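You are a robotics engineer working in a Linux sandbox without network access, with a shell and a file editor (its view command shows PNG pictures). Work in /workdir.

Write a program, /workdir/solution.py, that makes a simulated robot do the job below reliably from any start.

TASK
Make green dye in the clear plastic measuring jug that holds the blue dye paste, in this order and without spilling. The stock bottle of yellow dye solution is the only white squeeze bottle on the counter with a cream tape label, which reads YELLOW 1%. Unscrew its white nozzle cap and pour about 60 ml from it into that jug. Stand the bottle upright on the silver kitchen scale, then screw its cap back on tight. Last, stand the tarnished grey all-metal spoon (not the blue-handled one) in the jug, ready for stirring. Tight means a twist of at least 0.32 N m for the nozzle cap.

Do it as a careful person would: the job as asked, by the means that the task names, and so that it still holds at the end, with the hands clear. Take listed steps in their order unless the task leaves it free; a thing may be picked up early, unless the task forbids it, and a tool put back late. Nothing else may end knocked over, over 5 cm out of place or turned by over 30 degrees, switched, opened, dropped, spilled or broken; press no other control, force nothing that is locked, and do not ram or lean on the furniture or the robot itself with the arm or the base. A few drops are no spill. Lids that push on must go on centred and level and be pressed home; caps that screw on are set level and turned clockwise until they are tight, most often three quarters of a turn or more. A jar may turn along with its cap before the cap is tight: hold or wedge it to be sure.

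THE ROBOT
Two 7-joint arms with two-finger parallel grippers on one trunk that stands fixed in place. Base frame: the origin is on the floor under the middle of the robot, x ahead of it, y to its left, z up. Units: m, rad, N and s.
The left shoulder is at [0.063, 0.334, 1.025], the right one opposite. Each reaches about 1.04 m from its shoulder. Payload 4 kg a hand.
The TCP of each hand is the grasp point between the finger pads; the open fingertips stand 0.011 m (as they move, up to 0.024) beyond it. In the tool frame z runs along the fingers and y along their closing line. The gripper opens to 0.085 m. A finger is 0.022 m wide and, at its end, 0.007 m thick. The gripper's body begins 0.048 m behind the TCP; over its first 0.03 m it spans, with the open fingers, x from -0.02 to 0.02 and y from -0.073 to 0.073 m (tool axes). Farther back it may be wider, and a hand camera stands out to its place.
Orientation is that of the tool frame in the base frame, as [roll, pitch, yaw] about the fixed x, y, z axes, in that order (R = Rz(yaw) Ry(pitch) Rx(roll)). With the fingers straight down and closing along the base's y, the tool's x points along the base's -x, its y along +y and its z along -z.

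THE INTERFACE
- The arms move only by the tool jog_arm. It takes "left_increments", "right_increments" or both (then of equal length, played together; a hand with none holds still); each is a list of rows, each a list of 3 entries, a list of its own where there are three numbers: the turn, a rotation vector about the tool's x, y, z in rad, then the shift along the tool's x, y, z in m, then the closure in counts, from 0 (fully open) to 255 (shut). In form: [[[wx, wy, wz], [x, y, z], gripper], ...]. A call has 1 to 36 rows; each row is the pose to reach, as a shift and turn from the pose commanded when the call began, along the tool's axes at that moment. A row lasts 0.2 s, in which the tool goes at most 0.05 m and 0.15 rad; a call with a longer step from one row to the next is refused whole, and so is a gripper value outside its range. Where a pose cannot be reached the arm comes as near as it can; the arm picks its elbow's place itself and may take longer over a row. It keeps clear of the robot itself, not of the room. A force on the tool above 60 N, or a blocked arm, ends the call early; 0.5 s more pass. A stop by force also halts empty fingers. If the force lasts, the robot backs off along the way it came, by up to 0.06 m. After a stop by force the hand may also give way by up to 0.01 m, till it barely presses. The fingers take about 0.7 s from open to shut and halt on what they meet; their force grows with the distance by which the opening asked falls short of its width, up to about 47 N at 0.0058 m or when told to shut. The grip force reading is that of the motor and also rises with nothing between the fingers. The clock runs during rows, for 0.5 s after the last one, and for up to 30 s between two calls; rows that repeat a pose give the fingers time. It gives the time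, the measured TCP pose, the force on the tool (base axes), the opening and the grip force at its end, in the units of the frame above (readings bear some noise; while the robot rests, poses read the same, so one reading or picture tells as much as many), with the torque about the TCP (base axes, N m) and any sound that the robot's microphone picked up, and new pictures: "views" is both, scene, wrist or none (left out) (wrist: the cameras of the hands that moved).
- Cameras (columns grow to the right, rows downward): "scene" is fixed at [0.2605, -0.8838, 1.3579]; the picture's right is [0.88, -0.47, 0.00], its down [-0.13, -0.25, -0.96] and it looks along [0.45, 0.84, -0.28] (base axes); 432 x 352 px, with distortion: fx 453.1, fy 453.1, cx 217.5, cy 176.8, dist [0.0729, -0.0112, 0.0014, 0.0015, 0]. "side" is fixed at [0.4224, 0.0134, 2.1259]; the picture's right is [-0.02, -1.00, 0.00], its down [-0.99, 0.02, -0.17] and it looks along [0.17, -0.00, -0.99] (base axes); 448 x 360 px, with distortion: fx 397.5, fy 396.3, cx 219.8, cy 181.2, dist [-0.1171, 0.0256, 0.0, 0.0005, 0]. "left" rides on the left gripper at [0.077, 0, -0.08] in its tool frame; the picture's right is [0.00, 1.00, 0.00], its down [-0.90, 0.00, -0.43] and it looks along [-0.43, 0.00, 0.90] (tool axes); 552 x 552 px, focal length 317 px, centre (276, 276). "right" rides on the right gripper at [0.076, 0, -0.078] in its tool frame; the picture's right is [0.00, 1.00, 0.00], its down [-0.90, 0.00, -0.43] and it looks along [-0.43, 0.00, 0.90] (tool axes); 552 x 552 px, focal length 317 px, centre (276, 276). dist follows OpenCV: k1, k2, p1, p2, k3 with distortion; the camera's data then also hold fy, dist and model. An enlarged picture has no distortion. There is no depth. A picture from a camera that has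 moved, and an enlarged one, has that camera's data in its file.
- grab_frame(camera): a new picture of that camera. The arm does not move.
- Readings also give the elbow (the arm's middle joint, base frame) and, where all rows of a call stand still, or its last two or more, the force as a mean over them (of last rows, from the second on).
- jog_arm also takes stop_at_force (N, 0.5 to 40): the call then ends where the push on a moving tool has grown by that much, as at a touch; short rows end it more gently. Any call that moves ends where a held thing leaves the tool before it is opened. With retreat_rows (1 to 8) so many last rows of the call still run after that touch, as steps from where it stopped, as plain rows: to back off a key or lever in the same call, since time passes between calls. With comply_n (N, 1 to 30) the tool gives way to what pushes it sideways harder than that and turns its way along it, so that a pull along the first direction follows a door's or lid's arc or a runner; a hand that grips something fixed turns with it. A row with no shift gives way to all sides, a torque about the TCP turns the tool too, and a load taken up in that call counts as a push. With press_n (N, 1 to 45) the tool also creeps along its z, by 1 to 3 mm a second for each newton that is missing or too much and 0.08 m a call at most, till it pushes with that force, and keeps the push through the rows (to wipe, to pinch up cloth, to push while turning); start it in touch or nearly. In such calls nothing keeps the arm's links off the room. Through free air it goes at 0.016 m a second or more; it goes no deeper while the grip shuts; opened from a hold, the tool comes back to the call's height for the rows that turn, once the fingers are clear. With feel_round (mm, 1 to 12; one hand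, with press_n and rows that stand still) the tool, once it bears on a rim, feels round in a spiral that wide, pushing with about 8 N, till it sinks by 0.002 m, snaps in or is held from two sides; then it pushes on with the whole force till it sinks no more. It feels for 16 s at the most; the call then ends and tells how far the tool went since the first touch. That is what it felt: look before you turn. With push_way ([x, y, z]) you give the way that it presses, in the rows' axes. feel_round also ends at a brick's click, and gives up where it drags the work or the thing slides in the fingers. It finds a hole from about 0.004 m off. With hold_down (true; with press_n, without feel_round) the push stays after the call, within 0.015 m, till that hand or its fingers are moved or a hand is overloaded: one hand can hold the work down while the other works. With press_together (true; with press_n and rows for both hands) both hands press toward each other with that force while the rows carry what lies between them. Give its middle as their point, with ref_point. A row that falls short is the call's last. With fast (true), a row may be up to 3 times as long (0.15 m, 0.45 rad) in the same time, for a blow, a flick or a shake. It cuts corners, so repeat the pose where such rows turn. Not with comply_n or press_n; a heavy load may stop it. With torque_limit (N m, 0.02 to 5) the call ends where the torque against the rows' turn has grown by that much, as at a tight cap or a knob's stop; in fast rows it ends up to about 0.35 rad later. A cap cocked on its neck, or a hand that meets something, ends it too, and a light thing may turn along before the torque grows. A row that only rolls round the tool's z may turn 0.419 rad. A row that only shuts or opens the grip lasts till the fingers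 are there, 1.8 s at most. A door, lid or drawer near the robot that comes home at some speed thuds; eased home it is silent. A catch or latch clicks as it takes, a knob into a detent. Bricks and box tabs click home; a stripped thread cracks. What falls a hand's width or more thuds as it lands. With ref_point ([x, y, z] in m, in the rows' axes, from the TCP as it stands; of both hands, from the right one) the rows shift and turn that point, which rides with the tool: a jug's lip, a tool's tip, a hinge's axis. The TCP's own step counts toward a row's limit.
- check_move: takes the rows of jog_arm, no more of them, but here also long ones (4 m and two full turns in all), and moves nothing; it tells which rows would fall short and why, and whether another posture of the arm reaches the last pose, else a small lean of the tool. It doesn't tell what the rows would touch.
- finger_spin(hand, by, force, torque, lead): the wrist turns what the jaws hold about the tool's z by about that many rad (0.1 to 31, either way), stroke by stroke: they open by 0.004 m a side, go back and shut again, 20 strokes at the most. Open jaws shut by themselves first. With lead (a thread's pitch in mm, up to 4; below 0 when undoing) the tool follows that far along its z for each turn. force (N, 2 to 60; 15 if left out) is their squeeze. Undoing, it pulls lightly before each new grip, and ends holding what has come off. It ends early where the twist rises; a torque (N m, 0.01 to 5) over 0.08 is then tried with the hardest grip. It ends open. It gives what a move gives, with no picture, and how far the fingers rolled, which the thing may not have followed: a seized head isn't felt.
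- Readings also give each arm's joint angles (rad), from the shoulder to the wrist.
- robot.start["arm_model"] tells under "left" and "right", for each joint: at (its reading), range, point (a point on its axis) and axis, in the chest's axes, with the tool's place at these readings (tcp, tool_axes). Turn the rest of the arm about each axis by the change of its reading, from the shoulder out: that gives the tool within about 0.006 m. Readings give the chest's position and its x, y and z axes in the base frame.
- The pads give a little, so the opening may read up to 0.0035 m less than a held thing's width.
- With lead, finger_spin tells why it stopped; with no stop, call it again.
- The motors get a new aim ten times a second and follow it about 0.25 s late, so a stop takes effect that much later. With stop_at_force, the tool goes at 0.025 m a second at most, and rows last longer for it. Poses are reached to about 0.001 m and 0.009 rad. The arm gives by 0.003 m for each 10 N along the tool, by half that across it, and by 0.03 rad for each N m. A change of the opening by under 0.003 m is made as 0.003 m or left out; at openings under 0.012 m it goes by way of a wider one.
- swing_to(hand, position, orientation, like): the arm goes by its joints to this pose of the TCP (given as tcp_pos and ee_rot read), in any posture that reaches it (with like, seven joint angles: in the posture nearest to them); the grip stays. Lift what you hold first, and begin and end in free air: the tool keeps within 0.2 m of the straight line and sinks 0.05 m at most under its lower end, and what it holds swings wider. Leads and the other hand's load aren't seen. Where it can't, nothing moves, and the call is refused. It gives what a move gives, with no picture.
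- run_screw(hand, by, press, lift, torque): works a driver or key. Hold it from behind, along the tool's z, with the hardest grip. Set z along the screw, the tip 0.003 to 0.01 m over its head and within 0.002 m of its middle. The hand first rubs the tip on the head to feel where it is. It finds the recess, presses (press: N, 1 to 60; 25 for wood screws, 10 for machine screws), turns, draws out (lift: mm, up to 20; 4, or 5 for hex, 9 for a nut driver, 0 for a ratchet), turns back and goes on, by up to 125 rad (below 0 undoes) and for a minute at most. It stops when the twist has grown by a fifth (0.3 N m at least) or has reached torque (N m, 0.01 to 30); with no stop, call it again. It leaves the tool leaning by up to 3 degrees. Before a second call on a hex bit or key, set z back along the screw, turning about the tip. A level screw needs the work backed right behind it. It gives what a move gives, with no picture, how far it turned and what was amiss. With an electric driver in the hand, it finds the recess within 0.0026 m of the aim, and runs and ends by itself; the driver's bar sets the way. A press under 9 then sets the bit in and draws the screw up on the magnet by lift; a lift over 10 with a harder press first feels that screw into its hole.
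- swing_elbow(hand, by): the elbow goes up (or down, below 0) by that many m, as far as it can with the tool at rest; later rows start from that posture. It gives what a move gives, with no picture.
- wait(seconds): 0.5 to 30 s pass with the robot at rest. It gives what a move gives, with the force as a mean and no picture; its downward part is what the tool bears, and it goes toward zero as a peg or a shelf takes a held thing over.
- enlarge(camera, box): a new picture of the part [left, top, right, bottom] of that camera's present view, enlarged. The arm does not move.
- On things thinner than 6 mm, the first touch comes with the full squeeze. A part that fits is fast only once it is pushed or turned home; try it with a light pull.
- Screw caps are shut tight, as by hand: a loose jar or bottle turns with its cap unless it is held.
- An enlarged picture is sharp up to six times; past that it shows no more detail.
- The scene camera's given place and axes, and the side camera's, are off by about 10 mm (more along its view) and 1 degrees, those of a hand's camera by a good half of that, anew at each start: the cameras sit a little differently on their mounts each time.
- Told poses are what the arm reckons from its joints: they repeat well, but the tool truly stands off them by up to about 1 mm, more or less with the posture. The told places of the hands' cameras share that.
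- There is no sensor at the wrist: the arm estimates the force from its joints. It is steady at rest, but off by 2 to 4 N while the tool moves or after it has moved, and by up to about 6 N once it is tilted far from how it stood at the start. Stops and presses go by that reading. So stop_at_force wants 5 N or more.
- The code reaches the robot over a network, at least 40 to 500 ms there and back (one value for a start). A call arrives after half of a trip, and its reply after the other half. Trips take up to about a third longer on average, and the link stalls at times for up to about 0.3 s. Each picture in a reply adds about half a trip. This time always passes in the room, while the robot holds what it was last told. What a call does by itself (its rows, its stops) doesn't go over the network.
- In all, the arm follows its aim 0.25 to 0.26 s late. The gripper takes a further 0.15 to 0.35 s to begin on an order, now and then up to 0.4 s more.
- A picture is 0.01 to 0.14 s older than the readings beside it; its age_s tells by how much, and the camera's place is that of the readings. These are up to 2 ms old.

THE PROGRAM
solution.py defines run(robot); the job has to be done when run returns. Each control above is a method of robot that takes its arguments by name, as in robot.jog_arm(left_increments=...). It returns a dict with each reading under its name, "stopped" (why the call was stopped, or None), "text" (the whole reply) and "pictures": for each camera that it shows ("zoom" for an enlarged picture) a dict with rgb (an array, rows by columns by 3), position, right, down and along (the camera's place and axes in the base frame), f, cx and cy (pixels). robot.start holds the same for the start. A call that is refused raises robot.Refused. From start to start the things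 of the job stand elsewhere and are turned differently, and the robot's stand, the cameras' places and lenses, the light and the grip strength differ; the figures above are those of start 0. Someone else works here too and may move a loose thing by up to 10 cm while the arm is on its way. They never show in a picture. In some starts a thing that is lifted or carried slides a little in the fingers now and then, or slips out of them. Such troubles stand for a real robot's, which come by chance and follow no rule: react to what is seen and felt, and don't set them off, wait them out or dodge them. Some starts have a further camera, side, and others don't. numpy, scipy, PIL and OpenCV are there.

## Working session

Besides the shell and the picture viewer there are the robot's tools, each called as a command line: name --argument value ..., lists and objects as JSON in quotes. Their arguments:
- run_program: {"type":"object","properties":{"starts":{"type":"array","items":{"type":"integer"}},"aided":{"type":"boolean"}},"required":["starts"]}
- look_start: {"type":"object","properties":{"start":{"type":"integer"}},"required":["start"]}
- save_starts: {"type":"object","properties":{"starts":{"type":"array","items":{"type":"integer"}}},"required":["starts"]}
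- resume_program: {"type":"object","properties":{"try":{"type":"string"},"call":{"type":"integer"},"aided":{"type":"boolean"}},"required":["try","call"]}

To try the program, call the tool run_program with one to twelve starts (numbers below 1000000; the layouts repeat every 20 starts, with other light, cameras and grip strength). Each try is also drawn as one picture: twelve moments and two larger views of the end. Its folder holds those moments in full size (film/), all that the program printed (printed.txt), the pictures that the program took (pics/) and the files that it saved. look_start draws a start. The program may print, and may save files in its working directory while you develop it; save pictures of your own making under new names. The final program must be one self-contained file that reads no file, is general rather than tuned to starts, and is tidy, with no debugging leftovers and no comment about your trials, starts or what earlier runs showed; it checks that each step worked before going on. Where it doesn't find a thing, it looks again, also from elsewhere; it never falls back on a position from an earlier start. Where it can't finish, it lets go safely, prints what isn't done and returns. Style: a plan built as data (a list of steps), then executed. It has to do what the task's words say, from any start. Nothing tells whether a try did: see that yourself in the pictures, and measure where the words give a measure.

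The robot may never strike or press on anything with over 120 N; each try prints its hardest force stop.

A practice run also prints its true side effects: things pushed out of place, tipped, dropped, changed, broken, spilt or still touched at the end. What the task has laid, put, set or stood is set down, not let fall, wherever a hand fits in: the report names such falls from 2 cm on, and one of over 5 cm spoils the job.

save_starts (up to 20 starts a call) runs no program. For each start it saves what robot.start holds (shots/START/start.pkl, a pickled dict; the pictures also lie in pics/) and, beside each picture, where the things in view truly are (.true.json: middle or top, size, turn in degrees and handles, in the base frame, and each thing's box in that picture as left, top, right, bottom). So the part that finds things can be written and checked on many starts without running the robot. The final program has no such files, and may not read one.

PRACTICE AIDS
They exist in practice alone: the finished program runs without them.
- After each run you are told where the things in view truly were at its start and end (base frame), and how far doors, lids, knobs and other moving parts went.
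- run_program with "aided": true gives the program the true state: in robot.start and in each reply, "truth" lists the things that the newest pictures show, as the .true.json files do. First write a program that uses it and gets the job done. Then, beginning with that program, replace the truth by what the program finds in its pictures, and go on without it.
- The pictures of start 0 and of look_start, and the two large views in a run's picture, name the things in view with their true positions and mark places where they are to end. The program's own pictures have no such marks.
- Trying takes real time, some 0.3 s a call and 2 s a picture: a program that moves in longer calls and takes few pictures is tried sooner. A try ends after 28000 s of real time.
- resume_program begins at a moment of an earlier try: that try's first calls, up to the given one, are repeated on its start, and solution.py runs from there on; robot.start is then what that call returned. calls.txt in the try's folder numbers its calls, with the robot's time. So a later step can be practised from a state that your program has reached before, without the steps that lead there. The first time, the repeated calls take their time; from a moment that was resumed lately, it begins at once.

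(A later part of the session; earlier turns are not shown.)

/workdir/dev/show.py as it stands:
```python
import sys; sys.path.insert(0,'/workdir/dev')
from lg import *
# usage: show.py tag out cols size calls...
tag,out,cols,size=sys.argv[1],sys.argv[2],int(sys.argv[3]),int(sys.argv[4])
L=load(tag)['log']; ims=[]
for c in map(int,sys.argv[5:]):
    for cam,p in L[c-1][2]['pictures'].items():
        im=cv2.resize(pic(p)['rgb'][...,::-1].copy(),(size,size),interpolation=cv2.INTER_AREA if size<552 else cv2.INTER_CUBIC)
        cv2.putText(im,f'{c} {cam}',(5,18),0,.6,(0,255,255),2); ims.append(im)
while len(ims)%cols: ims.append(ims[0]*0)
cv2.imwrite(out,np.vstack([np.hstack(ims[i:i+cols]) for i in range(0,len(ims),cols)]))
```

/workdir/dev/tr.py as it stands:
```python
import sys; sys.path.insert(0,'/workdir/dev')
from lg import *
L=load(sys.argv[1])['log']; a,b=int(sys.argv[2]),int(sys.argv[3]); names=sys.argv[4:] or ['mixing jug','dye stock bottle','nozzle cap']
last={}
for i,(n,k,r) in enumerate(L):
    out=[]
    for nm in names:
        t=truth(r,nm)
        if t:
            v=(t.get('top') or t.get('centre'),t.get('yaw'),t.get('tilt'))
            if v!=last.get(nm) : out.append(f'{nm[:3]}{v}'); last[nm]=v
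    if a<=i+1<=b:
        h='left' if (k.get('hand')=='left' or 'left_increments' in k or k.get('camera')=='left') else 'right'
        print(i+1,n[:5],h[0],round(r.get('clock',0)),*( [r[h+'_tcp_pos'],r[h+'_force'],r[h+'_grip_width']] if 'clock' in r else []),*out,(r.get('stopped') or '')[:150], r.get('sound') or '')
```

run_program --starts '[14,17,23,24,25,26,27,28,29,30,31,32]' --aided true

```text
start 14: the program ran to its end; ended at 414 s after 170 calls; force stops 0; side effects: none; picture: runs/018_start14/film.png
truly, at the start (base frame, m): dye stock bottle middle [0.63, -0.207, 0.981], turned -15.0 degrees; plastic measuring jug middle [0.615, -0.011, 0.956], turned -149.0 degrees; kitchen scale pan top [0.698, -0.35, 0.918], turned -90.0 degrees; tarnished spoon middle [0.594, 0.477, 0.904], turned 95.0 degrees; mixing jug top [0.6, -0.02, 0.904], turned -149.0 degrees; nozzle cap middle [0.63, -0.207, 1.068], turned -15.0 degrees; blue-handled spoon middle [0.612, 0.205, 0.906], turned 73.0 degrees; ringed tablespoon measure middle [0.648, 0.044, 0.905], turned 166.0 degrees; teaspoon measure middle [0.682, 0.065, 0.902], turned 97.0 degrees
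truly, at the end (base frame, m): dye stock bottle middle [0.688, -0.351, 0.999], turned -51.0 degrees; plastic measuring jug middle [0.615, -0.011, 0.956], turned -149.0 degrees; kitchen scale pan top [0.698, -0.35, 0.918], turned -90.0 degrees; tarnished spoon middle [0.604, -0.042, 0.979], turned 106.0 degrees; mixing jug top [0.6, -0.02, 0.904], turned -149.0 degrees; ringed tablespoon measure middle [0.648, 0.044, 0.905], turned 166.0 degrees; nozzle cap middle [0.688, -0.351, 1.086], turned -5.0 degrees; teaspoon measure middle [0.682, 0.065, 0.902], turned 97.0 degrees; blue-handled spoon middle [0.612, 0.205, 0.906], turned 73.0 degrees; eighth-teaspoon measure middle [0.753, 0.06, 0.903], turned to -0.0 degrees (shut -70.0, open 70.0); half-teaspoon measure middle [0.761, -0.013, 0.902], turned 40.0 degrees; kitchen scale tare button middle [0.594, -0.405, 0.919], slid to -0.0 (shut 0.0, open 0.002); squeeze bottle middle [0.851, 0.181, 0.981], turned -70.0 degrees; kitchen scale middle [0.68, -0.35, 0.909], turned -90.0 degrees; narrow powder spatula middle [0.791, -0.12, 0.904], turned -87.0 degrees; nozzle tip cover middle [0.952, 0.019, 1.08], turned -168.0 degrees
truly, parts that move: kitchen scale tare button slides from 0 (shut) to 2 (open) mm: -0 at the start, -0 to -0 on the way, -0 at the end; dial turns from 0 (shut) to 355 (open) degrees: 0 at the start, 0 to 0 on the way, 0 at the end; spoon ring turns from -40 (shut) to 40 (open) degrees: -0 at the start, -0 to -0 on the way, -0 at the end; eighth-teaspoon measure turns from -70 (shut) to 70 (open) degrees: -0 at the start, -0 to -0 on the way, -0 at the end
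== done, with about 55 ml poured

start 17: the program ran to its end; ended at 358 s after 170 calls; force stops 0; side effects: none; picture: runs/018_start17/film.png
truly, at the start (base frame, m): dye stock bottle middle [0.724, -0.183, 0.981], turned 38.0 degrees; plastic measuring jug middle [0.615, -0.011, 0.956], turned -149.0 degrees; kitchen scale pan top [0.698, -0.35, 0.918], turned -90.0 degrees; tarnished spoon middle [0.622, 0.455, 0.904], turned 94.0 degrees; mixing jug top [0.6, -0.02, 0.904], turned -149.0 degrees; blue-handled spoon middle [0.612, 0.205, 0.906], turned 73.0 degrees
truly, at the end (base frame, m): dye stock bottle middle [0.689, -0.351, 0.999], turned 1.0 degrees; plastic measuring jug middle [0.615, -0.011, 0.956], turned -149.0 degrees; kitchen scale pan top [0.698, -0.35, 0.918], turned -90.0 degrees; tarnished spoon middle [0.605, -0.041, 0.979], turned 105.0 degrees; mixing jug top [0.6, -0.02, 0.904], turned -149.0 degrees; ringed tablespoon measure middle [0.648, 0.044, 0.905], turned 166.0 degrees; nozzle cap middle [0.689, -0.351, 1.086], turned 50.0 degrees; teaspoon measure middle [0.682, 0.065, 0.902], turned 97.0 degrees; blue-handled spoon middle [0.612, 0.205, 0.906], turned 73.0 degrees; eighth-teaspoon measure middle [0.753, 0.06, 0.903], turned to -0.0 degrees (shut -70.0, open 70.0); half-teaspoon measure middle [0.761, -0.013, 0.902], turned 40.0 degrees; kitchen scale tare button middle [0.594, -0.405, 0.919], slid to -0.0 (shut 0.0, open 0.002); squeeze bottle middle [0.851, 0.181, 0.981], turned -70.0 degrees; kitchen scale middle [0.68, -0.35, 0.909], turned -90.0 degrees; narrow powder spatula middle [0.791, -0.12, 0.904], turned -87.0 degrees; nozzle tip cover middle [0.952, 0.019, 1.08], turned -168.0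 degrees
truly, parts that move: kitchen scale tare button slides from 0 (shut) to 2 (open) mm: -0 at the start, -0 to -0 on the way, -0 at the end; dial turns from 0 (shut) to 355 (open) degrees: 0 at the start, 0 to 0 on the way, 0 at the end; spoon ring turns from -40 (shut) to 40 (open) degrees: -0 at the start, -0 to -0 on the way, -0 at the end; eighth-teaspoon measure turns from -70 (shut) to 70 (open) degrees: -0 at the start, -0 to -0 on the way, -0 at the end
== done, with about 59 ml poured

start 23: the program ran to its end; ended at 416 s after 171 calls; force stops 0; side effects: none; picture: runs/018_start23/film.png
truly, at the start (base frame, m): dye stock bottle middle [0.592, -0.205, 0.981], turned 165.0 degrees; plastic measuring jug middle [0.565, -0.011, 0.956], turned -149.0 degrees; kitchen scale pan top [0.648, -0.35, 0.918], turned -90.0 degrees; tarnished spoon middle [0.56, 0.378, 0.904], turned -90.0 degrees; mixing jug top [0.55, -0.02, 0.904], turned -149.0 degrees; nozzle cap middle [0.592, -0.205, 1.068], turned 165.0 degrees; blue-handled spoon middle [0.562, 0.205, 0.906], turned 73.0 degrees; ringed tablespoon measure middle [0.598, 0.044, 0.905], turned 166.0 degrees; teaspoon measure middle [0.632, 0.065, 0.902], turned 97.0 degrees; kitchen scale tare button middle [0.544, -0.405, 0.919], slid to -0.0 (shut 0.0, open 0.002)
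truly, at the end (base frame, m): dye stock bottle middle [0.637, -0.35, 0.999], turned 121.0 degrees; plastic measuring jug middle [0.565, -0.011, 0.956], turned -149.0 degrees; kitchen scale pan top [0.648, -0.35, 0.918], turned -90.0 degrees; tarnished spoon middle [0.555, -0.041, 0.979], turned 105.0 degrees; mixing jug top [0.55, -0.02, 0.904], turned -149.0 degrees; ringed tablespoon measure middle [0.598, 0.044, 0.905], turned 166.0 degrees; nozzle cap middle [0.637, -0.35, 1.086], turned 168.0 degrees; teaspoon measure middle [0.632, 0.065, 0.902], turned 97.0 degrees; spoon ring middle [0.653, 0.042, 0.912], turned to -0.0 degrees (shut -40.0, open 40.0); blue-handled spoon middle [0.562, 0.205, 0.906], turned 73.0 degrees; eighth-teaspoon measure middle [0.703, 0.06, 0.903], turned to -0.0 degrees (shut -70.0, open 70.0); half-teaspoon measure middle [0.711, -0.013, 0.902], turned 40.0 degrees; kitchen scale tare button middle [0.544, -0.405, 0.919], slid to -0.0 (shut 0.0, open 0.002); squeeze bottle middle [0.801, 0.181, 0.981], turned -70.0 degrees; kitchen scale middle [0.63, -0.35, 0.909], turned -90.0 degrees; narrow powder spatula middle [0.741, -0.12, 0.904], turned -87.0 degrees
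truly, parts that move: kitchen scale tare button slides from 0 (shut) to 2 (open) mm: -0 at the start, -0 to -0 on the way, -0 at the end; dial turns from 0 (shut) to 355 (open) degrees: 0 at the start, 0 to 0 on the way, 0 at the end; spoon ring turns from -40 (shut) to 40 (open) degrees: -0 at the start, -0 to -0 on the way, -0 at the end; eighth-teaspoon measure turns from -70 (shut) to 70 (open) degrees: -0 at the start, -0 to -0 on the way, -0 at the end
== done, with about 60 ml poured

start 24: the program ran to its end; ended at 344 s after 166 calls; force stops 0; side effects: none; picture: runs/018_start24/film.png
truly, at the start (base frame, m): dye stock bottle middle [0.59, -0.154, 0.981], turned 150.0 degrees; plastic measuring jug middle [0.565, -0.011, 0.956], turned -149.0 degrees; kitchen scale pan top [0.648, -0.35, 0.918], turned -90.0 degrees; tarnished spoon middle [0.526, 0.515, 0.904], turned -94.0 degrees; mixing jug top [0.55, -0.02, 0.904], turned -149.0 degrees; nozzle cap middle [0.59, -0.154, 1.068], turned 150.0 degrees; blue-handled spoon middle [0.562, 0.205, 0.906], turned 73.0 degrees; ringed tablespoon measure middle [0.598, 0.044, 0.905], turned 166.0 degrees; teaspoon measure middle [0.632, 0.065, 0.902], turned 97.0 degrees; kitchen scale tare button middle [0.544, -0.405, 0.919], slid to -0.0 (shut 0.0, open 0.002)
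truly, at the end (base frame, m): dye stock bottle middle [0.641, -0.352, 0.999], turned 93.0 degrees; plastic measuring jug middle [0.565, -0.011, 0.956], turned -149.0 degrees; kitchen scale pan top [0.648, -0.35, 0.918], turned -90.0 degrees; tarnished spoon middle [0.555, -0.041, 0.979], turned 104.0 degrees; mixing jug top [0.55, -0.02, 0.904], turned -149.0 degrees; ringed tablespoon measure middle [0.598, 0.044, 0.905], turned 166.0 degrees; nozzle cap middle [0.641, -0.352, 1.086], turned 159.0 degrees; teaspoon measure middle [0.632, 0.065, 0.902], turned 97.0 degrees; blue-handled spoon middle [0.562, 0.205, 0.906], turned 73.0 degrees; eighth-teaspoon measure middle [0.703, 0.06, 0.903], turned to -0.0 degrees (shut -70.0, open 70.0); half-teaspoon measure middle [0.711, -0.013, 0.902], turned 40.0 degrees; kitchen scale tare button middle [0.544, -0.405, 0.919], slid to -0.0 (shut 0.0, open 0.002); squeeze bottle middle [0.801, 0.181, 0.981], turned -70.0 degrees; kitchen scale middle [0.63, -0.35, 0.909], turned -90.0 degrees; narrow powder spatula middle [0.741, -0.12, 0.904], turned -87.0 degrees; nozzle tip cover middle [0.902, 0.019, 1.08], turned -168.0 degrees
truly, parts that move: kitchen scale tare button slides from 0 (shut) to 2 (open) mm: -0 at the start, -0 to -0 on the way, -0 at the end; dial turns from 0 (shut) to 355 (open) degrees: 0 at the start, 0 to 0 on the way, 0 at the end; spoon ring turns from -40 (shut) to 40 (open) degrees: -0 at the start, -0 to -0 on the way, -0 at the end; eighth-teaspoon measure turns from -70 (shut) to 70 (open) degrees: -0 at the start, -0 to -0 on the way, -0 at the end
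== done, with about 60 ml poured

start 25: the program ran to its end; ended at 393 s after 184 calls; force stops 0; side effects: none; picture: runs/018_start25/film.png
truly, at the start (base frame, m): dye stock bottle middle [0.707, -0.204, 0.981], turned 115.0 degrees; plastic measuring jug middle [0.665, -0.011, 0.956], turned -149.0 degrees; kitchen scale pan top [0.748, -0.35, 0.918], turned -90.0 degrees; tarnished spoon middle [0.66, 0.378, 0.904], turned -90.0 degrees; mixing jug top [0.65, -0.02, 0.904], turned -149.0 degrees; nozzle cap middle [0.707, -0.204, 1.068], turned 115.0 degrees
truly, at the end (base frame, m): dye stock bottle middle [0.74, -0.35, 0.999], turned 84.0 degrees; plastic measuring jug middle [0.665, -0.011, 0.956], turned -149.0 degrees; kitchen scale pan top [0.748, -0.35, 0.918], turned -90.0 degrees; tarnished spoon middle [0.701, 0.381, 0.904], turned -44.0 degrees; mixing jug top [0.65, -0.02, 0.904], turned -149.0 degrees; glass measuring cup middle [0.795, 0.363, 0.943], turned -50.0 degrees; nozzle cap middle [0.74, -0.35, 1.086], turned 133.0 degrees; kitchen scale tare button middle [0.644, -0.405, 0.919], slid to -0.0 (shut 0.0, open 0.002); dye jar lid middle [0.902, 0.35, 0.951], turned -34.0 degrees; dye jar lid middle [0.926, 0.427, 0.951], turned -26.0 degrees; dye jar middle [0.902, 0.35, 0.927], turned -34.0 degrees; dye jar middle [0.926, 0.427, 0.927], turned -26.0 degrees; kitchen scale middle [0.73, -0.35, 0.909], turned -90.0 degrees; dye jar lid middle [0.929, 0.575, 0.951], turned -57.0 degrees; dye jar lid middle [0.951, 0.529, 0.951], turned -49.0 degrees; dye jar lid middle [0.894, 0.64, 0.951], turned -45.0 degrees
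truly, parts that move: kitchen scale tare button slides from 0 (shut) to 2 (open) mm: -0 at the start, -0 to -0 on the way, -0 at the end; dial turns from 0 (shut) to 355 (open) degrees: 0 at the start, 0 to 0 on the way, 0 at the end; spoon ring turns from -40 (shut) to 40 (open) degrees: -0 at the start, -0 to -0 on the way, -0 at the end; eighth-teaspoon measure turns from -70 (shut) to 70 (open) degrees: -0 at the start, -0 to -0 on the way, -0 at the end
== stopped: the spoon has slipped
== stopped: the spoon has slipped
== stopped: the spoon has slipped
== stopped: the spoon has slipped
== stopped: the left hand cannot reach [0.68 0.45 1.1 ]

start 26: the program ran to its end; ended at 354 s after 164 calls; force stops 0; side effects: none; picture: runs/018_start26/film.png
truly, at the start (base frame, m): dye stock bottle middle [0.674, -0.155, 0.981], turned -23.0 degrees; plastic measuring jug middle [0.615, 0.039, 0.956], turned -149.0 degrees; kitchen scale pan top [0.698, -0.3, 0.918], turned -90.0 degrees; tarnished spoon middle [0.61, 0.428, 0.904], turned -90.0 degrees; mixing jug top [0.6, 0.03, 0.904], turned -149.0 degrees; nozzle cap middle [0.674, -0.155, 1.068], turned -23.0 degrees; ringed tablespoon measure middle [0.648, 0.094, 0.905], turned 166.0 degrees; blue-handled spoon middle [0.612, 0.255, 0.906], turned 73.0 degrees; kitchen scale tare button middle [0.594, -0.355, 0.919], slid to -0.0 (shut 0.0, open 0.002)
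truly, at the end (base frame, m): dye stock bottle middle [0.688, -0.301, 0.999], turned -57.0 degrees; plastic measuring jug middle [0.615, 0.039, 0.956], turned -149.0 degrees; kitchen scale pan top [0.698, -0.3, 0.918], turned -90.0 degrees; tarnished spoon middle [0.605, 0.009, 0.979], turned 105.0 degrees; mixing jug top [0.6, 0.03, 0.904], turned -149.0 degrees; ringed tablespoon measure middle [0.648, 0.094, 0.905], turned 166.0 degrees; nozzle cap middle [0.688, -0.301, 1.086], turned -11.0 degrees; teaspoon measure middle [0.682, 0.115, 0.902], turned 97.0 degrees; blue-handled spoon middle [0.612, 0.255, 0.906], turned 73.0 degrees; eighth-teaspoon measure middle [0.753, 0.11, 0.903], turned to -0.0 degrees (shut -70.0, open 70.0); half-teaspoon measure middle [0.761, 0.037, 0.902], turned 40.0 degrees; kitchen scale tare button middle [0.594, -0.355, 0.919], slid to -0.0 (shut 0.0, open 0.002); squeeze bottle middle [0.851, 0.231, 0.981], turned -70.0 degrees; kitchen scale middle [0.68, -0.3, 0.909], turned -90.0 degrees; narrow powder spatula middle [0.791, -0.07, 0.904], turned -87.0 degrees; nozzle tip cover middle [0.952, 0.069, 1.08], turned -168.0 degrees
truly, parts that move: kitchen scale tare button slides from 0 (shut) to 2 (open) mm: -0 at the start, -0 to -0 on the way, -0 at the end; dial turns from 0 (shut) to 355 (open) degrees: 0 at the start, 0 to 0 on the way, 0 at the end; spoon ring turns from -40 (shut) to 40 (open) degrees: -0 at the start, -0 to -0 on the way, -0 at the end; eighth-teaspoon measure turns from -70 (shut) to 70 (open) degrees: -0 at the start, -0 to -0 on the way, -0 at the end
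== done, with about 57 ml poured

start 27: the program ran to its end; ended at 406 s after 184 calls; force stops 0; side effects: none; picture: runs/018_start27/film.png
truly, at the start (base frame, m): dye stock bottle middle [0.583, -0.156, 0.981], turned -46.0 degrees; plastic measuring jug middle [0.615, -0.011, 0.956], turned -149.0 degrees; kitchen scale pan top [0.698, -0.35, 0.918], turned -90.0 degrees; tarnished spoon middle [0.61, 0.378, 0.904], turned -90.0 degrees; mixing jug top [0.6, -0.02, 0.904], turned -149.0 degrees; nozzle cap middle [0.583, -0.156, 1.068], turned -46.0 degrees; ringed tablespoon measure middle [0.648, 0.044, 0.905], turned 166.0 degrees; blue-handled spoon middle [0.612, 0.205, 0.906], turned 73.0 degrees; teaspoon measure middle [0.682, 0.065, 0.902], turned 97.0 degrees
truly, at the end (base frame, m): dye stock bottle middle [0.688, -0.351, 0.999], turned -88.0 degrees; plastic measuring jug middle [0.615, -0.011, 0.956], turned -149.0 degrees; kitchen scale pan top [0.698, -0.35, 0.918], turned -90.0 degrees; tarnished spoon middle [0.611, 0.389, 0.904], turned -90.0 degrees; mixing jug top [0.6, -0.02, 0.904], turned -149.0 degrees; nozzle cap middle [0.688, -0.351, 1.086], turned -41.0 degrees; kitchen scale tare button middle [0.594, -0.405, 0.919], slid to -0.0 (shut 0.0, open 0.002); blue-handled spoon middle [0.612, 0.205, 0.906], turned 73.0 degrees; kitchen scale middle [0.68, -0.35, 0.909], turned -90.0 degrees; glass measuring cup middle [0.744, 0.362, 0.943], turned -50.0 degrees
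truly, parts that move: kitchen scale tare button slides from 0 (shut) to 2 (open) mm: -0 at the start, -0 to -0 on the way, -0 at the end; dial turns from 0 (shut) to 355 (open) degrees: 0 at the start, 0 to 0 on the way, 0 at the end; spoon ring turns from -40 (shut) to 40 (open) degrees: -0 at the start, -0 to -0 on the way, -0 at the end; eighth-teaspoon measure turns from -70 (shut) to 70 (open) degrees: -0 at the start, -0 to -0 on the way, -0 at the end
== stopped: the bottle has slipped
== stopped: the left hand cannot reach [0.57 0.07 1.21]

start 28: the program ran to its end; ended at 385 s after 154 calls; force stops 0; side effects: none; picture: runs/018_start28/film.png
truly, at the start (base frame, m): dye stock bottle middle [0.741, -0.2, 0.981], turned -177.0 degrees; plastic measuring jug middle [0.665, -0.011, 0.956], turned -149.0 degrees; kitchen scale pan top [0.748, -0.35, 0.918], turned -90.0 degrees; tarnished spoon middle [0.646, 0.448, 0.904], turned 80.0 degrees; mixing jug top [0.65, -0.02, 0.904], turned -149.0 degrees; blue-handled spoon middle [0.662, 0.205, 0.906], turned 73.0 degrees; nozzle cap middle [0.741, -0.2, 1.068], turned -177.0 degrees
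truly, at the end (base frame, m): dye stock bottle middle [0.743, -0.202, 0.981], turned -176.0 degrees; plastic measuring jug middle [0.665, -0.011, 0.956], turned -149.0 degrees; kitchen scale pan top [0.748, -0.35, 0.918], turned -90.0 degrees; tarnished spoon middle [0.646, 0.448, 0.904], turned 80.0 degrees; mixing jug top [0.65, -0.02, 0.904], turned -149.0 degrees; kitchen scale tare button middle [0.644, -0.405, 0.919], slid to -0.0 (shut 0.0, open 0.002); nozzle cap middle [0.74, -0.349, 0.935], turned -116.0 degrees; kitchen scale middle [0.73, -0.35, 0.909], turned -90.0 degrees; narrow powder spatula middle [0.841, -0.12, 0.904], turned -87.0 degrees
truly, parts that move: dial turns from 0 (shut) to 355 (open) degrees: 0 at the start, 0 to 0 on the way, 0 at the end; kitchen scale tare button slides from 0 (shut) to 2 (open) mm: -0 at the start, -0 to -0 on the way, -0 at the end; eighth-teaspoon measure turns from -70 (shut) to 70 (open) degrees: -0 at the start, -0 to -0 on the way, -0 at the end; spoon ring turns from -40 (shut) to 40 (open) degrees: -0 at the start, -0 to -0 on the way, -0 at the end; top tool chest drawer slides from 0 (shut) to 475 (open) mm: 0 at the start, 0 to 0 on the way, 0 at the end
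== stopped: the bottle has slipped
== stopped: the bottle has slipped
== stopped: the bottle has slipped
== stopped: the bottle has slipped
== stopped: stopped in row 11 (left hand): the arm was blocked; the commanded pose is now the measured one

start 29: the program ran to its end; ended at 546 s after 216 calls; force stops 0; side effects: none; picture: runs/018_start29/film.png
truly, at the start (base frame, m): dye stock bottle middle [0.586, -0.207, 0.981], turned -16.0 degrees; plastic measuring jug middle [0.615, -0.011, 0.956], turned -149.0 degrees; kitchen scale pan top [0.698, -0.35, 0.918], turned -90.0 degrees; tarnished spoon middle [0.592, 0.442, 0.904], turned -85.0 degrees; mixing jug top [0.6, -0.02, 0.904], turned -149.0 degrees; nozzle cap middle [0.586, -0.207, 1.068], turned -16.0 degrees; blue-handled spoon middle [0.612, 0.205, 0.906], turned 73.0 degrees; ringed tablespoon measure middle [0.648, 0.044, 0.905], turned 166.0 degrees
truly, at the end (base frame, m): dye stock bottle middle [0.686, -0.347, 0.999], turned -56.0 degrees; plastic measuring jug middle [0.615, -0.011, 0.956], turned -149.0 degrees; kitchen scale pan top [0.698, -0.35, 0.918], turned -90.0 degrees; tarnished spoon middle [0.608, 0.471, 0.904], turned -28.0 degrees; mixing jug top [0.6, -0.02, 0.904], turned -149.0 degrees; nozzle cap middle [0.686, -0.347, 1.086], turned -10.0 degrees; kitchen scale tare button middle [0.594, -0.405, 0.919], slid to -0.0 (shut 0.0, open 0.002); glass measuring cup middle [0.744, 0.362, 0.943], turned -50.0 degrees; kitchen scale middle [0.68, -0.35, 0.909], turned -90.0 degrees; blue-handled spoon middle [0.612, 0.205, 0.906], turned 73.0 degrees; dye jar lid middle [0.844, 0.64, 0.951], turned -45.0 degrees; dye jar lid middle [0.852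, 0.35, 0.951], turned -34.0 degrees; dye jar lid middle [0.876, 0.427, 0.951], turned -26.0 degrees; dye jar lid middle [0.879, 0.575, 0.951], turned -57.0 degrees
truly, parts that move: dial turns from 0 (shut) to 355 (open) degrees: 0 at the start, 0 to 0 on the way, 0 at the end; kitchen scale tare button slides from 0 (shut) to 2 (open) mm: -0 at the start, -0 to -0 on the way, -0 at the end; spoon ring turns from -40 (shut) to 40 (open) degrees: -0 at the start, -0 to -0 on the way, -0 at the end; eighth-teaspoon measure turns from -70 (shut) to 70 (open) degrees: -0 at the start, -0 to -0 on the way, -0 at the end
== stopped: the spoon has slipped
== stopped: the spoon has slipped
== stopped: the spoon has slipped
== stopped: the spoon has slipped
== stopped: the spoon has slipped
== stopped: the spoon has slipped
== stopped: the spoon has slipped

start 30: the program ran to its end; ended at 385 s after 164 calls; force stops 0; side effects: none; picture: runs/018_start30/film.png
truly, at the start (base frame, m): dye stock bottle middle [0.66, -0.105, 0.981], turned 6.0 degrees; plastic measuring jug middle [0.665, 0.039, 0.956], turned -149.0 degrees; kitchen scale pan top [0.748, -0.3, 0.918], turned -90.0 degrees; tarnished spoon middle [0.644, 0.469, 0.904], turned -63.0 degrees; mixing jug top [0.65, 0.03, 0.904], turned -149.0 degrees; nozzle cap middle [0.66, -0.105, 1.068], turned 6.0 degrees
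truly, at the end (base frame, m): dye stock bottle middle [0.738, -0.3, 0.999], turned -44.0 degrees; plastic measuring jug middle [0.665, 0.039, 0.956], turned -149.0 degrees; kitchen scale pan top [0.748, -0.3, 0.918], turned -90.0 degrees; tarnished spoon middle [0.656, 0.009, 0.979], turned 105.0 degrees; mixing jug top [0.65, 0.03, 0.904], turned -149.0 degrees; ringed tablespoon measure middle [0.698, 0.094, 0.905], turned 166.0 degrees; nozzle cap middle [0.738, -0.3, 1.086], turned 19.0 degrees; teaspoon measure middle [0.732, 0.115, 0.902], turned 97.0 degrees; spoon ring middle [0.753, 0.092, 0.912], turned to -0.0 degrees (shut -40.0, open 40.0); blue-handled spoon middle [0.662, 0.255, 0.906], turned 73.0 degrees; eighth-teaspoon measure middle [0.803, 0.11, 0.903], turned to -0.0 degrees (shut -70.0, open 70.0); half-teaspoon measure middle [0.811, 0.037, 0.902], turned 40.0 degrees; kitchen scale tare button middle [0.644, -0.355, 0.919], slid to -0.0 (shut 0.0, open 0.002); squeeze bottle middle [0.901, 0.231, 0.981], turned -70.0 degrees; kitchen scale middle [0.73, -0.3, 0.909], turned -90.0 degrees; narrow powder spatula middle [0.841, -0.07, 0.904], turned -87.0 degrees
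truly, parts that move: kitchen scale tare button slides from 0 (shut) to 2 (open) mm: -0 at the start, -0 to -0 on the way, -0 at the end; dial turns from 0 (shut) to 355 (open) degrees: 0 at the start, 0 to 0 on the way, 0 at the end; eighth-teaspoon measure turns from -70 (shut) to 70 (open) degrees: -0 at the start, -0 to -0 on the way, -0 at the end; spoon ring turns from -40 (shut) to 40 (open) degrees: -0 at the start, -0 to -0 on the way, -0 at the end
== done, with about 56 ml poured

start 31: the program ran to its end; ended at 396 s after 164 calls; force stops 0; side effects: none; picture: runs/018_start31/film.png
truly, at the start (base frame, m): dye stock bottle middle [0.588, -0.154, 0.981], turned 143.0 degrees; plastic measuring jug middle [0.615, -0.011, 0.956], turned -149.0 degrees; kitchen scale pan top [0.698, -0.35, 0.918], turned -90.0 degrees; tarnished spoon middle [0.61, 0.378, 0.904], turned -90.0 degrees; mixing jug top [0.6, -0.02, 0.904], turned -149.0 degrees; nozzle cap middle [0.588, -0.154, 1.068], turned 143.0 degrees; blue-handled spoon middle [0.612, 0.205, 0.906], turned 73.0 degrees; ringed tablespoon measure middle [0.648, 0.044, 0.905], turned 166.0 degrees
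truly, at the end (base frame, m): dye stock bottle middle [0.688, -0.348, 0.999], turned 63.0 degrees; plastic measuring jug middle [0.615, -0.011, 0.956], turned -149.0 degrees; kitchen scale pan top [0.698, -0.35, 0.918], turned -90.0 degrees; tarnished spoon middle [0.607, -0.04, 0.979], turned 105.0 degrees; mixing jug top [0.6, -0.02, 0.904], turned -149.0 degrees; ringed tablespoon measure middle [0.648, 0.044, 0.905], turned 166.0 degrees; nozzle cap middle [0.688, -0.348, 1.086], turned 141.0 degrees; teaspoon measure middle [0.682, 0.065, 0.902], turned 97.0 degrees; spoon ring middle [0.703, 0.042, 0.912], turned to -0.0 degrees (shut -40.0, open 40.0); blue-handled spoon middle [0.612, 0.205, 0.906], turned 73.0 degrees; eighth-teaspoon measure middle [0.753, 0.06, 0.903], turned to -0.0 degrees (shut -70.0, open 70.0); half-teaspoon measure middle [0.761, -0.013, 0.902], turned 40.0 degrees; kitchen scale tare button middle [0.594, -0.405, 0.919], slid to -0.0 (shut 0.0, open 0.002); squeeze bottle middle [0.851, 0.181, 0.981], turned -70.0 degrees; kitchen scale middle [0.68, -0.35, 0.909], turned -90.0 degrees; narrow powder spatula middle [0.791, -0.12, 0.904], turned -87.0 degrees
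truly, parts that move: kitchen scale tare button slides from 0 (shut) to 2 (open) mm: -0 at the start, -0 to -0 on the way, -0 at the end; dial turns from 0 (shut) to 355 (open) degrees: 0 at the start, 0 to 0 on the way, 0 at the end; spoon ring turns from -40 (shut) to 40 (open) degrees: -0 at the start, -0 to -0 on the way, -0 at the end; eighth-teaspoon measure turns from -70 (shut) to 70 (open) degrees: -0 at the start, -0 to -0 on the way, -0 at the end
== done, with about 58 ml poured

start 32: the program ran to its end; ended at 375 s after 180 calls; force stops 0; side effects: none; picture: runs/018_start32/film.png
truly, at the start (base frame, m): dye stock bottle middle [0.67, -0.195, 0.981], turned -20.0 degrees; plastic measuring jug middle [0.615, -0.011, 0.956], turned -149.0 degrees; kitchen scale pan top [0.698, -0.35, 0.918], turned -90.0 degrees; tarnished spoon middle [0.61, 0.378, 0.904], turned -90.0 degrees; mixing jug top [0.6, -0.02, 0.904], turned -149.0 degrees; blue-handled spoon middle [0.612, 0.205, 0.906], turned 73.0 degrees; ringed tablespoon measure middle [0.648, 0.044, 0.905], turned 166.0 degrees; nozzle cap middle [0.67, -0.195, 1.068], turned -20.0 degrees; teaspoon measure middle [0.682, 0.065, 0.902], turned 97.0 degrees
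truly, at the end (base frame, m): dye stock bottle middle [0.688, -0.349, 0.999], turned -57.0 degrees; plastic measuring jug middle [0.615, -0.011, 0.956], turned -149.0 degrees; kitchen scale pan top [0.698, -0.35, 0.918], turned -90.0 degrees; tarnished spoon middle [0.604, -0.041, 0.979], turned 106.0 degrees; mixing jug top [0.6, -0.02, 0.904], turned -149.0 degrees; ringed tablespoon measure middle [0.648, 0.044, 0.905], turned 166.0 degrees; nozzle cap middle [0.688, -0.349, 1.086], turned 14.0 degrees; teaspoon measure middle [0.682, 0.065, 0.902], turned 97.0 degrees; spoon ring middle [0.703, 0.042, 0.912], turned to -0.0 degrees (shut -40.0, open 40.0); blue-handled spoon middle [0.612, 0.205, 0.906], turned 73.0 degrees; eighth-teaspoon measure middle [0.753, 0.06, 0.903], turned to -0.0 degrees (shut -70.0, open 70.0); half-teaspoon measure middle [0.761, -0.013, 0.902], turned 40.0 degrees; kitchen scale tare button middle [0.594, -0.405, 0.919], slid to -0.0 (shut 0.0, open 0.002); squeeze bottle middle [0.851, 0.181, 0.981], turned -70.0 degrees; kitchen scale middle [0.68, -0.35, 0.909], turned -90.0 degrees; nozzle tip cover middle [0.952, 0.019, 1.08], turned -168.0 degrees
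truly, parts that move: kitchen scale tare button slides from 0 (shut) to 2 (open) mm: -0 at the start, -0 to -0 on the way, -0 at the end; dial turns from 0 (shut) to 355 (open) degrees: 0 at the start, 0 to 0 on the way, 0 at the end; spoon ring turns from -40 (shut) to 40 (open) degrees: -0 at the start, -0 to -0 on the way, -0 at the end; eighth-teaspoon measure turns from -70 (shut) to 70 (open) degrees: -0 at the start, -0 to -0 on the way, -0 at the end
== stopped: the bottle has slipped
== done, with about 60 ml poured
```

```bash
cd /workdir/runs; echo 25; sed -n '/pick up the grey/,$p' 018_start25/lines.txt; echo 29;  sed -n '/pick up the grey/,$p' 018_start29/lines.txt; echo 27; sed -n '/pick up the grey/,$p' 018_start27/lines.txt; grep -n -B6 -A12 slipped 018_start27/lines.txt
```

```text
25
132   292 == pick up the grey spoon
135   302  spoon near [0.6611 0.3807] 0.91
137   303  spoon near [0.6605 0.3821] 0.89
140   308 == stopped: the spoon has slipped
140   308 == look for the spoon
144   317  spoon at [0.6652 0.379 ] -80
144   317 == pick up the grey spoon
147   326  spoon near [0.6656 0.3806] 0.88
149   327  spoon near [0.6652 0.3821] 0.72
152   332  left stopped: stopped in row 1 (left hand): the held thing left the tool; the commanded pose is now the measured one
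152   332 == stopped: the spoon has slipped
152   332 == look for the spoon
156   341  spoon at [0.704 0.387] -66
156   341 == pick up the grey spoon
159   351  spoon near [0.7034 0.3895] 0.83
161   352  spoon near [0.7025 0.3907] 0.86
164   357 == stopped: the spoon has slipped
164   357 == look for the spoon
168   368  spoon at [0.7137 0.391 ] -58
168   368 == pick up the grey spoon
171   378  spoon near [0.7138 0.393 ] 0.93
173   379  spoon near [0.7112 0.3942] 0.86
176   384  left stopped: stopped in row 1 (left hand): the held thing left the tool; the commanded pose is now the measured one
176   384 == stopped: the spoon has slipped
176   384 == look for the spoon
178   387  left missed by 0.0072 0.000
179   388  left missed by 0.0051 0.000
180   389  left missed by 0.0035 0.000
180   389 == stopped: the left hand cannot reach [0.68 0.45 1.1 ]
182   392  left missed by 0.1017 0.005
183   392  left missed by 0.0970 0.007
184   393  left missed by 0.0904 0.012
184   393 == while letting go: the left hand cannot reach [0.65 0.45 1.2 ]
184   393 == not done: look for the spoon; pick up the grey spoon; stand the spoon in the jug; take the hands clear
rss 719 MB cpu 24
29
132   328 == pick up the grey spoon
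135   338  spoon near [0.593  0.4453] 0.81
137   341  spoon near [0.5928 0.4477] 0.72
140   347  left stopped: stopped in row 1 (left hand): the held thing left the tool; the commanded pose is now the measured one
140   347 == stopped: the spoon has slipped
140   347 == look for the spoon
144   356  spoon at [0.5965 0.4432] -74
144   356 == pick up the grey spoon
147   367  spoon near [0.5966 0.4462] 0.84
149   370  spoon near [0.5958 0.4476] 0.77
152   375 == stopped: the spoon has slipped
152   375 == look for the spoon
156   385  spoon at [0.5903 0.4392] -50
156   385 == pick up the grey spoon
159   396  spoon near [0.5889 0.4408] 0.75
161   399  spoon near [0.5883 0.4416] 0.74
164   405 == stopped: the spoon has slipped
164   405 == look for the spoon
168   418  spoon at [0.5923 0.4449] -43
168   418 == pick up the grey spoon
171   429  spoon near [0.5912 0.4466] 0.74
173   431  spoon near [0.5889 0.4484] 0.69
176   437 == stopped: the spoon has slipped
176   437 == look for the spoon
180   450  spoon at [0.5963 0.4544] -27
180   450 == pick up the grey spoon
183   463  spoon near [0.5952 0.4557] 0.69
185   465  spoon near [0.5955 0.4556] 0.67
188   471 == stopped: the spoon has slipped
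188   471 == look for the spoon
192   483  spoon at [0.6002 0.46  ] -25
192   483 == pick up the grey spoon
195   496  spoon near [0.5991 0.4605] 0.68
197   498  spoon near [0.5973 0.4614] 0.69
200   504 == stopped: the spoon has slipped
200   504 == look for the spoon
204   517  spoon at [0.6035 0.4643] -25
204   517 == pick up the grey spoon
207   529  spoon near [0.6019 0.4651] 0.63
209   531  spoon near [0.6004 0.466 ] 0.64
212   537 == stopped: the spoon has slipped
216   546 == not done: pick up the grey spoon; stand the spoon in the jug; take the hands clear
rss 717 MB cpu 27
27
154   345 == pick up the grey spoon
154   345  left swing refused
155   351  left missed by 0.0050 0.006
158   354  spoon near [0.6111 0.3774] 0.85
160   356  spoon near [0.6113 0.3785] 0.85
165   366 == stand the spoon in the jug
167   368  jug near [ 0.5992 -0.0211] 0.68
167   368  left swing refused
168   375  left missed by 0.0121 0.103
169   376  left missed by 0.0108 0.095
170   377  left missed by 0.0109 0.095
170   377 == stopped: the left hand cannot reach [0.57 0.07 1.21]
170   377  left swing refused
177   400  spoon at [0.6112 0.3883] -91
181   406 == not done: stand the spoon in the jug; take the hands clear
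rss 718 MB cpu 24
14- 32   107  cap from above [1.5 0.5 0. ] 0.56
15- 56   159  held cap [ 0.4  0.7 -1.1] [-1.   1.1 -0. ] 0.89
16- 57   162  pull lifts the left hand by 0.0
17- 58   164 == pour 60 ml into the jug
18- 61   170  bottle fits [0.21, 0.24, 0.42, 0.42, 0.42] top 0.32
19- 62   170  bottle fits [0.23, 0.23, 0.35, 0.4, 0.4] top 0.32
20: 62   170 == stopped: the bottle has slipped
21- 62   170 == set the bottle down
22- 63   176  left stopped: stopped in row 24 (left hand): the force on the tool changed by as much as was asked; the commanded pose now lies on the row's line, as far along as the tool got
23- 65   180 == take hold of the stock bottle
24- 65   180  approach -5.0 merit 0.022
25- 69   184  bottle near [ 0.5891 -0.1564] 0.89
26- 71   186  bottle near [ 0.5885 -0.1562] 0.74
27- 74   191  bottle fits [0.58, 0.58, 0.48, 0.48, 0.4] top 0.64
28- 74   191  held bottle [-0.1  0.3 -0.7] [ 0.3 -0.7 -0. ]
29- 74   191 == pour 60 ml into the jug
30- 77   194  bottle fits [0.71, 0.71, 0.42, 0.45, 0.37] top 0.72
31- 77   194  held bottle [-1.  -0.1 -0.7] [ 0.  -0.1  0. ]
32- 79   198  bottle fits [0.75, 0.75, 0.5, 0.5, 0.37] top 0.72
```

```bash
cd /workdir/runs; cat 018_start28/lines.txt;  grep -n -B6 -A12 slipped 018_start32/lines.txt
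```

```text
  0     0 == find the bottle, jug, scale and spoon
 20    60  10 views, 437 features, mounts [array([-1.7,  4.2,  5. ]), array([-0.3,  1.9, -8.5])]
 20    60  bottle at [ 0.742  -0.2006] 0
 20    60  jug at [ 0.6499 -0.0201] -153
 20    60  scale at [ 0.7481 -0.3509] 0
 20    60  spoon at [0.6472 0.4497] 80
 20    60 == take hold of the stock bottle
 20    60  approach -10.0 merit 0.030
 24    90  bottle near [ 0.7429 -0.2002] 0.63
 26    92  bottle near [ 0.7423 -0.2001] 0.69
 29    97  bottle fits [0.75, 0.75, 0.63, 0.54, 0.54] top 0.66
 29    97  held bottle [-1.7 -0.1  0.2] [ 0.  -0.5  0. ]
 29    97 == unscrew its cap
 32   108  cap from above [1.6 0.1 0. ] 0.58
 56   160  held cap [ 0.6 -0.6  0.4] [-1.   0.7 -0. ] 0.91
 57   162  pull lifts the left hand by 0.1
 58   165 == pour 60 ml into the jug
 61   171  bottle fits [0.44, 0.44, 0.46, 0.43, 0.43] top 0.24
 62   171  bottle fits [0.61, 0.36, 0.56, 0.52, 0.44] top 0.44
 62   171  held bottle [-1.2 -0.5  0.4] [-0.  -0.4 -0. ]
 64   176  bottle fits [0.63, 0.39, 0.6, 0.6, 0.38] top 0.50
 64   176  held bottle [-0.5  0.  -0.5] [ 0.1 -0.6  0. ]
 66   179  jug near [ 0.6498 -0.0223] 0.68
 69   183  bottle fits [0.81, 0.81, 0.55, 0.55, 0.42] top 0.82
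 69   183  held bottle [-0.6 -0.1  0. ] [ 0.1 -0.6  0. ]
 69   183  level [(141.5, 0.048)] noise 0.0010
 71   188  bottle fits [0.61, 0.61, 0.5, 0.49, 0.45] top 0.40
 72   188  bottle fits [0.6, 0.6, 0.48, 0.46, 0.44] top 0.38
 72   188 == stopped: the bottle has slipped
 72   188 == set the bottle down
 77   211 == take hold of the stock bottle
 77   211  approach -7.5 merit 0.029
 81   217  bottle near [ 0.7435 -0.2007] 0.78
 83   219  bottle near [ 0.7427 -0.2007] 0.83
 86   223  bottle fits [0.71, 0.71, 0.57, 0.58, 0.4] top 0.62
 86   223  held bottle [-1.7 -0.2 -0.4] [ 0.1 -0.4  0. ]
 86   223 == pour 60 ml into the jug
 89   228  bottle fits [0.45, 0.33, 0.44, 0.45, 0.37] top 0.22
 90   228  bottle fits [0.64, 0.64, 0.51, 0.42, 0.43] top 0.54
 90   228  held bottle [-1.2 -0.6 -0.6] [ 0.1 -0.6  0. ]
 92   233  bottle fits [0.64, 0.37, 0.56, 0.57, 0.38] top 0.50
 92   233  held bottle [-1.6 -0.7 -0.7] [ 0.2 -0.5  0. ]
 94   236  jug near [ 0.65   -0.0219] 0.70
 97   242  bottle fits [0.62, 0.62, 0.51, 0.5, 0.36] top 0.42
 98   242  bottle fits [0.55, 0.55, 0.49, 0.49, 0.51] top 0.34
 98   242 == stopped: the bottle has slipped
 98   242 == set the bottle down
103   267 == take hold of the stock bottle
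103   267  approach -7.5 merit 0.029
107   274  bottle near [ 0.744  -0.2015] 0.85
109   276  bottle near [ 0.7432 -0.2013] 0.91
112   281  bottle fits [0.8, 0.8, 0.55, 0.55, 0.4] top 0.76
112   281  held bottle [-1.4 -0.3 -0.4] [-0.  -0.5 -0. ]
112   281 == pour 60 ml into the jug
115   285  bottle fits [0.57, 0.58, 0.48, 0.43, 0.44] top 0.42
116   285  bottle fits [0.52, 0.31, 0.46, 0.43, 0.43] top 0.34
116   285 == stopped: the bottle has slipped
116   285 == set the bottle down
119   298 == take hold of the stock bottle
119   298  approach -7.5 merit 0.029
123   302  bottle near [ 0.7449 -0.2015] 0.76
125   304  bottle near [ 0.7441 -0.2017] 0.93
128   309  bottle fits [0.75, 0.75, 0.56, 0.57, 0.46] top 0.68
128   309  held bottle [-1.4 -0.2 -0.1] [ 0.  -0.4 -0. ]
128   309 == pour 60 ml into the jug
131   313  bottle fits [0.62, 0.62, 0.49, 0.38, 0.39] top 0.52
131   313  held bottle [-1.4 -0.2  0.1] [ 0.3 -0.6  0. ]
133   317  bottle fits [0.71, 0.71, 0.55, 0.55, 0.44] top 0.62
133   317  held bottle [-1.1 -0.8 -0.5] [ 0.3 -0.6  0. ]
135   320  jug near [ 0.6506 -0.0219] 0.70
138   326  bottle fits [0.55, 0.55, 0.51, 0.51, 0.42] top 0.32
139   326  bottle fits [0.56, 0.56, 0.51, 0.48, 0.42] top 0.32
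139   326 == stopped: the bottle has slipped
139   326 == set the bottle down
144   352  left stopped: stopped in row 11 (left hand): the arm was blocked; the commanded pose is now the measured one
144   352 == stopped: stopped in row 11 (left hand): the arm was blocked; the commanded pose is now the measured one
154   384 == not done: set the bottle down; take hold of the stock bottle; pour 60 ml into the jug; stand the bottle on the scale; screw its cap on tight; let go of the bottle; peek; pick up the grey spoon; stand the spoon in the jug; take the hands clear
rss 720 MB cpu 26
14- 32   109  cap from above [0.7 1.8 0. ] 0.81
15- 56   159  held cap [ 0.2  1.1 -1.5] [-0.9  0.9  0. ] 0.95
16- 57   160  pull lifts the left hand by 0.0
17- 58   163 == pour 60 ml into the jug
18- 61   168  bottle fits [0.49, 0.4, 0.46, 0.39, 0.29] top 0.38
19- 62   168  bottle fits [0.39, 0.42, 0.42, 0.39, 0.29] top 0.26
20: 62   168 == stopped: the bottle has slipped
21- 62   168 == set the bottle down
22- 65   180 == take hold of the stock bottle
23- 65   180  approach -7.5 merit 0.029
24- 69   183  bottle near [ 0.6713 -0.1966] 0.87
25- 71   185  bottle near [ 0.6705 -0.1967] 0.70
26- 74   188  bottle fits [0.74, 0.74, 0.73, 0.36, 0.37] top 0.70
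27- 74   188  held bottle [-1.  -0.8 -0.8] [0.1 0.7 0. ]
28- 74   188 == pour 60 ml into the jug
29- 77   192  bottle fits [0.62, 0.61, 0.61, 0.4, 0.4] top 0.58
30- 77   192  held bottle [-2.2 -0.7 -5.4] [ 0.  -1.9 -0. ]
31- 79   196  bottle fits [0.67, 0.67, 0.67, 0.48, 0.49] top 0.70
32- 79   196  held bottle [-2.6 -0.8 -5.4] [-0.1 -1.5 -0. ]
```

```bash
cd /workdir/dev; python tr.py 018_start25 133 184 'tarnished' | cut -c1-260; python show.py 018_start25 /workdir/m.png 3 460 135 137 147 149 159 161
```

```text
133 swing l 300 [0.4798, 0.4414, 1.1631] [-0.3, 0.1, -1.2] 0.0852  
134 jog_a l 302 [0.6598, 0.4413, 1.0227] [-0.7, -0.6, 0.0] 0.0485  
135 grab_ l 0  
136 jog_a l 303 [0.6624, 0.442, 0.9537] [-1.4, -0.6, -0.2] 0.0485  
137 grab_ l 0  
138 jog_a l 305 [0.6609, 0.4442, 0.9354] [-0.7, -1.1, 1.0] 0.0353  
139 jog_a l 307 [0.6609, 0.4442, 0.9232] [-0.7, -0.5, 0.8] 0.0353  
140 jog_a l 308 [0.6614, 0.4444, 0.9275] [-1.4, 0.1, 6.7] 0.0 tar([0.667, 0.377, 0.904], -82.0, 0)  
141 jog_a l 310 [0.6613, 0.4444, 0.9276] [-0.5, -0.4, 1.0] 0.0348 tar([0.665, 0.378, 0.904], -80.0, 0)  
142 jog_a l 312 [0.661, 0.4441, 1.1005] [-0.8, -0.6, 0.1] 0.0348  
143 swing l 317 [0.503, 0.3821, 1.1674] [-0.4, 0.7, 0.3] 0.0348  
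144 grab_ l 0  
145 swing l 324 [0.4804, 0.4398, 1.1629] [0.5, -0.2, -0.7] 0.0348  
146 jog_a l 326 [0.6548, 0.4402, 1.0224] [-0.8, -0.5, -0.8] 0.0487  
147 grab_ l 0  
148 jog_a l 327 [0.6555, 0.441, 0.953] [-0.2, 0.2, 0.8] 0.0487  
149 grab_ l 0  
150 jog_a l 329 [0.6546, 0.4432, 0.9353] [0.5, -0.6, 1.3] 0.0348  
151 jog_a l 331 [0.6548, 0.4429, 0.9229] [-0.2, -1.2, 0.8] 0.0348  
152 jog_a l 332 [0.6545, 0.4431, 0.9276] [-1.1, -1.4, 1.8] 0.0 tar([0.688, 0.384, 0.904], -63.0, 0) stopped in row 1 (left hand): the held thing left the tool; the commanded pose is now the measured one 
153 jog_a l 334 [0.6545, 0.4431, 0.9268] [0.2, -0.9, 1.6] 0.0348 tar([0.704, 0.386, 0.904], -65.0, 0)  
154 jog_a l 336 [0.6548, 0.4431, 1.0997] [-0.3, -0.4, -0.4] 0.0348  
155 swing l 341 [0.5075, 0.3823, 1.167] [-0.8, 0.5, -0.2] 0.0348  
156 grab_ l 0  
157 swing l 349 [0.4799, 0.4437, 1.1633] [-0.4, -1.9, 0.0] 0.0348  
158 jog_a l 351 [0.6784, 0.443, 1.0234] [-1.4, 0.0, 0.5] 0.0487  
159 grab_ l 0  
160 jog_a l 352 [0.6783, 0.4457, 0.9539] [0.5, -1.3, 0.4] 0.0487  
161 grab_ l 0  
162 jog_a l 354 [0.6767, 0.4465, 0.9352] [-0.9, -1.0, 0.7] 0.0348  
163 jog_a l 355 [0.6764, 0.4469, 0.9234] [-0.7, -0.7, 1.2] 0.0348  
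164 jog_a l 357 [0.6766, 0.4471, 0.9275] [-1.7, 0.5, 6.0] 0.0 tar([0.711, 0.389, 0.904], -56.0, 0)  
165 jog_a l 359 [0.6765, 0.4471, 0.9276] [-0.5, 0.4, -0.2] 0.0348 tar([0.713, 0.39, 0.904], -58.0, 0)  
166 jog_a l 361 [0.6759, 0.4467, 1.0988] [0.5, 0.1, 1.1] 0.0348  
167 swing l 368 [0.5445, 0.3905, 1.1671] [-0.7, 0.6, 0.2] 0.0348  
168 grab_ l 0  
169 swing l 376 [0.48, 0.444, 1.1636] [0.6, -0.2, -0.3] 0.0348  
170 jog_a l 378 [0.6811, 0.4438, 1.0235] [-0.6, 0.2, 0.1] 0.0487  
171 grab_ l 0  
172 jog_a l 379 [0.6814, 0.4459, 0.9535] [-0.4, -0.9, -0.6] 0.0487  
173 grab_ l 0  
174 jog_a l 381 [0.6782, 0.447, 0.9356] [-0.6, -1.0, 1.2] 0.0348  
175 jog_a l 382 [0.6781, 0.4468, 0.9232] [0.2, 0.2, -0.5] 0.0348  
176 jog_a l 384 [0.6783, 0.4469, 0.9258] [-1.3, 0.3, 0.5] 0.0 tar([0.708, 0.386, 0.904], -52.0, 0) stopped in row 1 (left hand): the held thing left the tool; the commanded pose is now the measured one 
177 jog_a l 385 [0.678, 0.4468, 0.9259] [-1.5, 0.2, 0.5] 0.0348 tar([0.701, 0.381, 0.904], -44.0, 0)  
178 jog_a l 387 [0.6785, 0.4473, 1.0928] [-0.7, -0.1, -1.1] 0.0348  
179 jog_a l 388 [0.6778, 0.4464, 1.0949] [-0.3, -0.1, -1.8] 0.0348  
180 jog_a l 389 [0.6772, 0.4474, 1.0967] [-0.5, -1.1, -1.4] 0.0348  
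181 jog_a l 391 [0.6772, 0.4473, 1.0965] [-0.4, -1.2, -1.4] 0.0852  
182 jog_a l 392 [0.6747, 0.4467, 1.1021] [1.0, 0.4, 0.9] 0.0852  
183 jog_a l 392 [0.673, 0.4467, 1.1065] [-0.8, -0.5, -0.9] 0.0852  
184 jog_a l 393 [0.6699, 0.4463, 1.1125] [-0.8, -0.2, -0.1] 0.0852  
```

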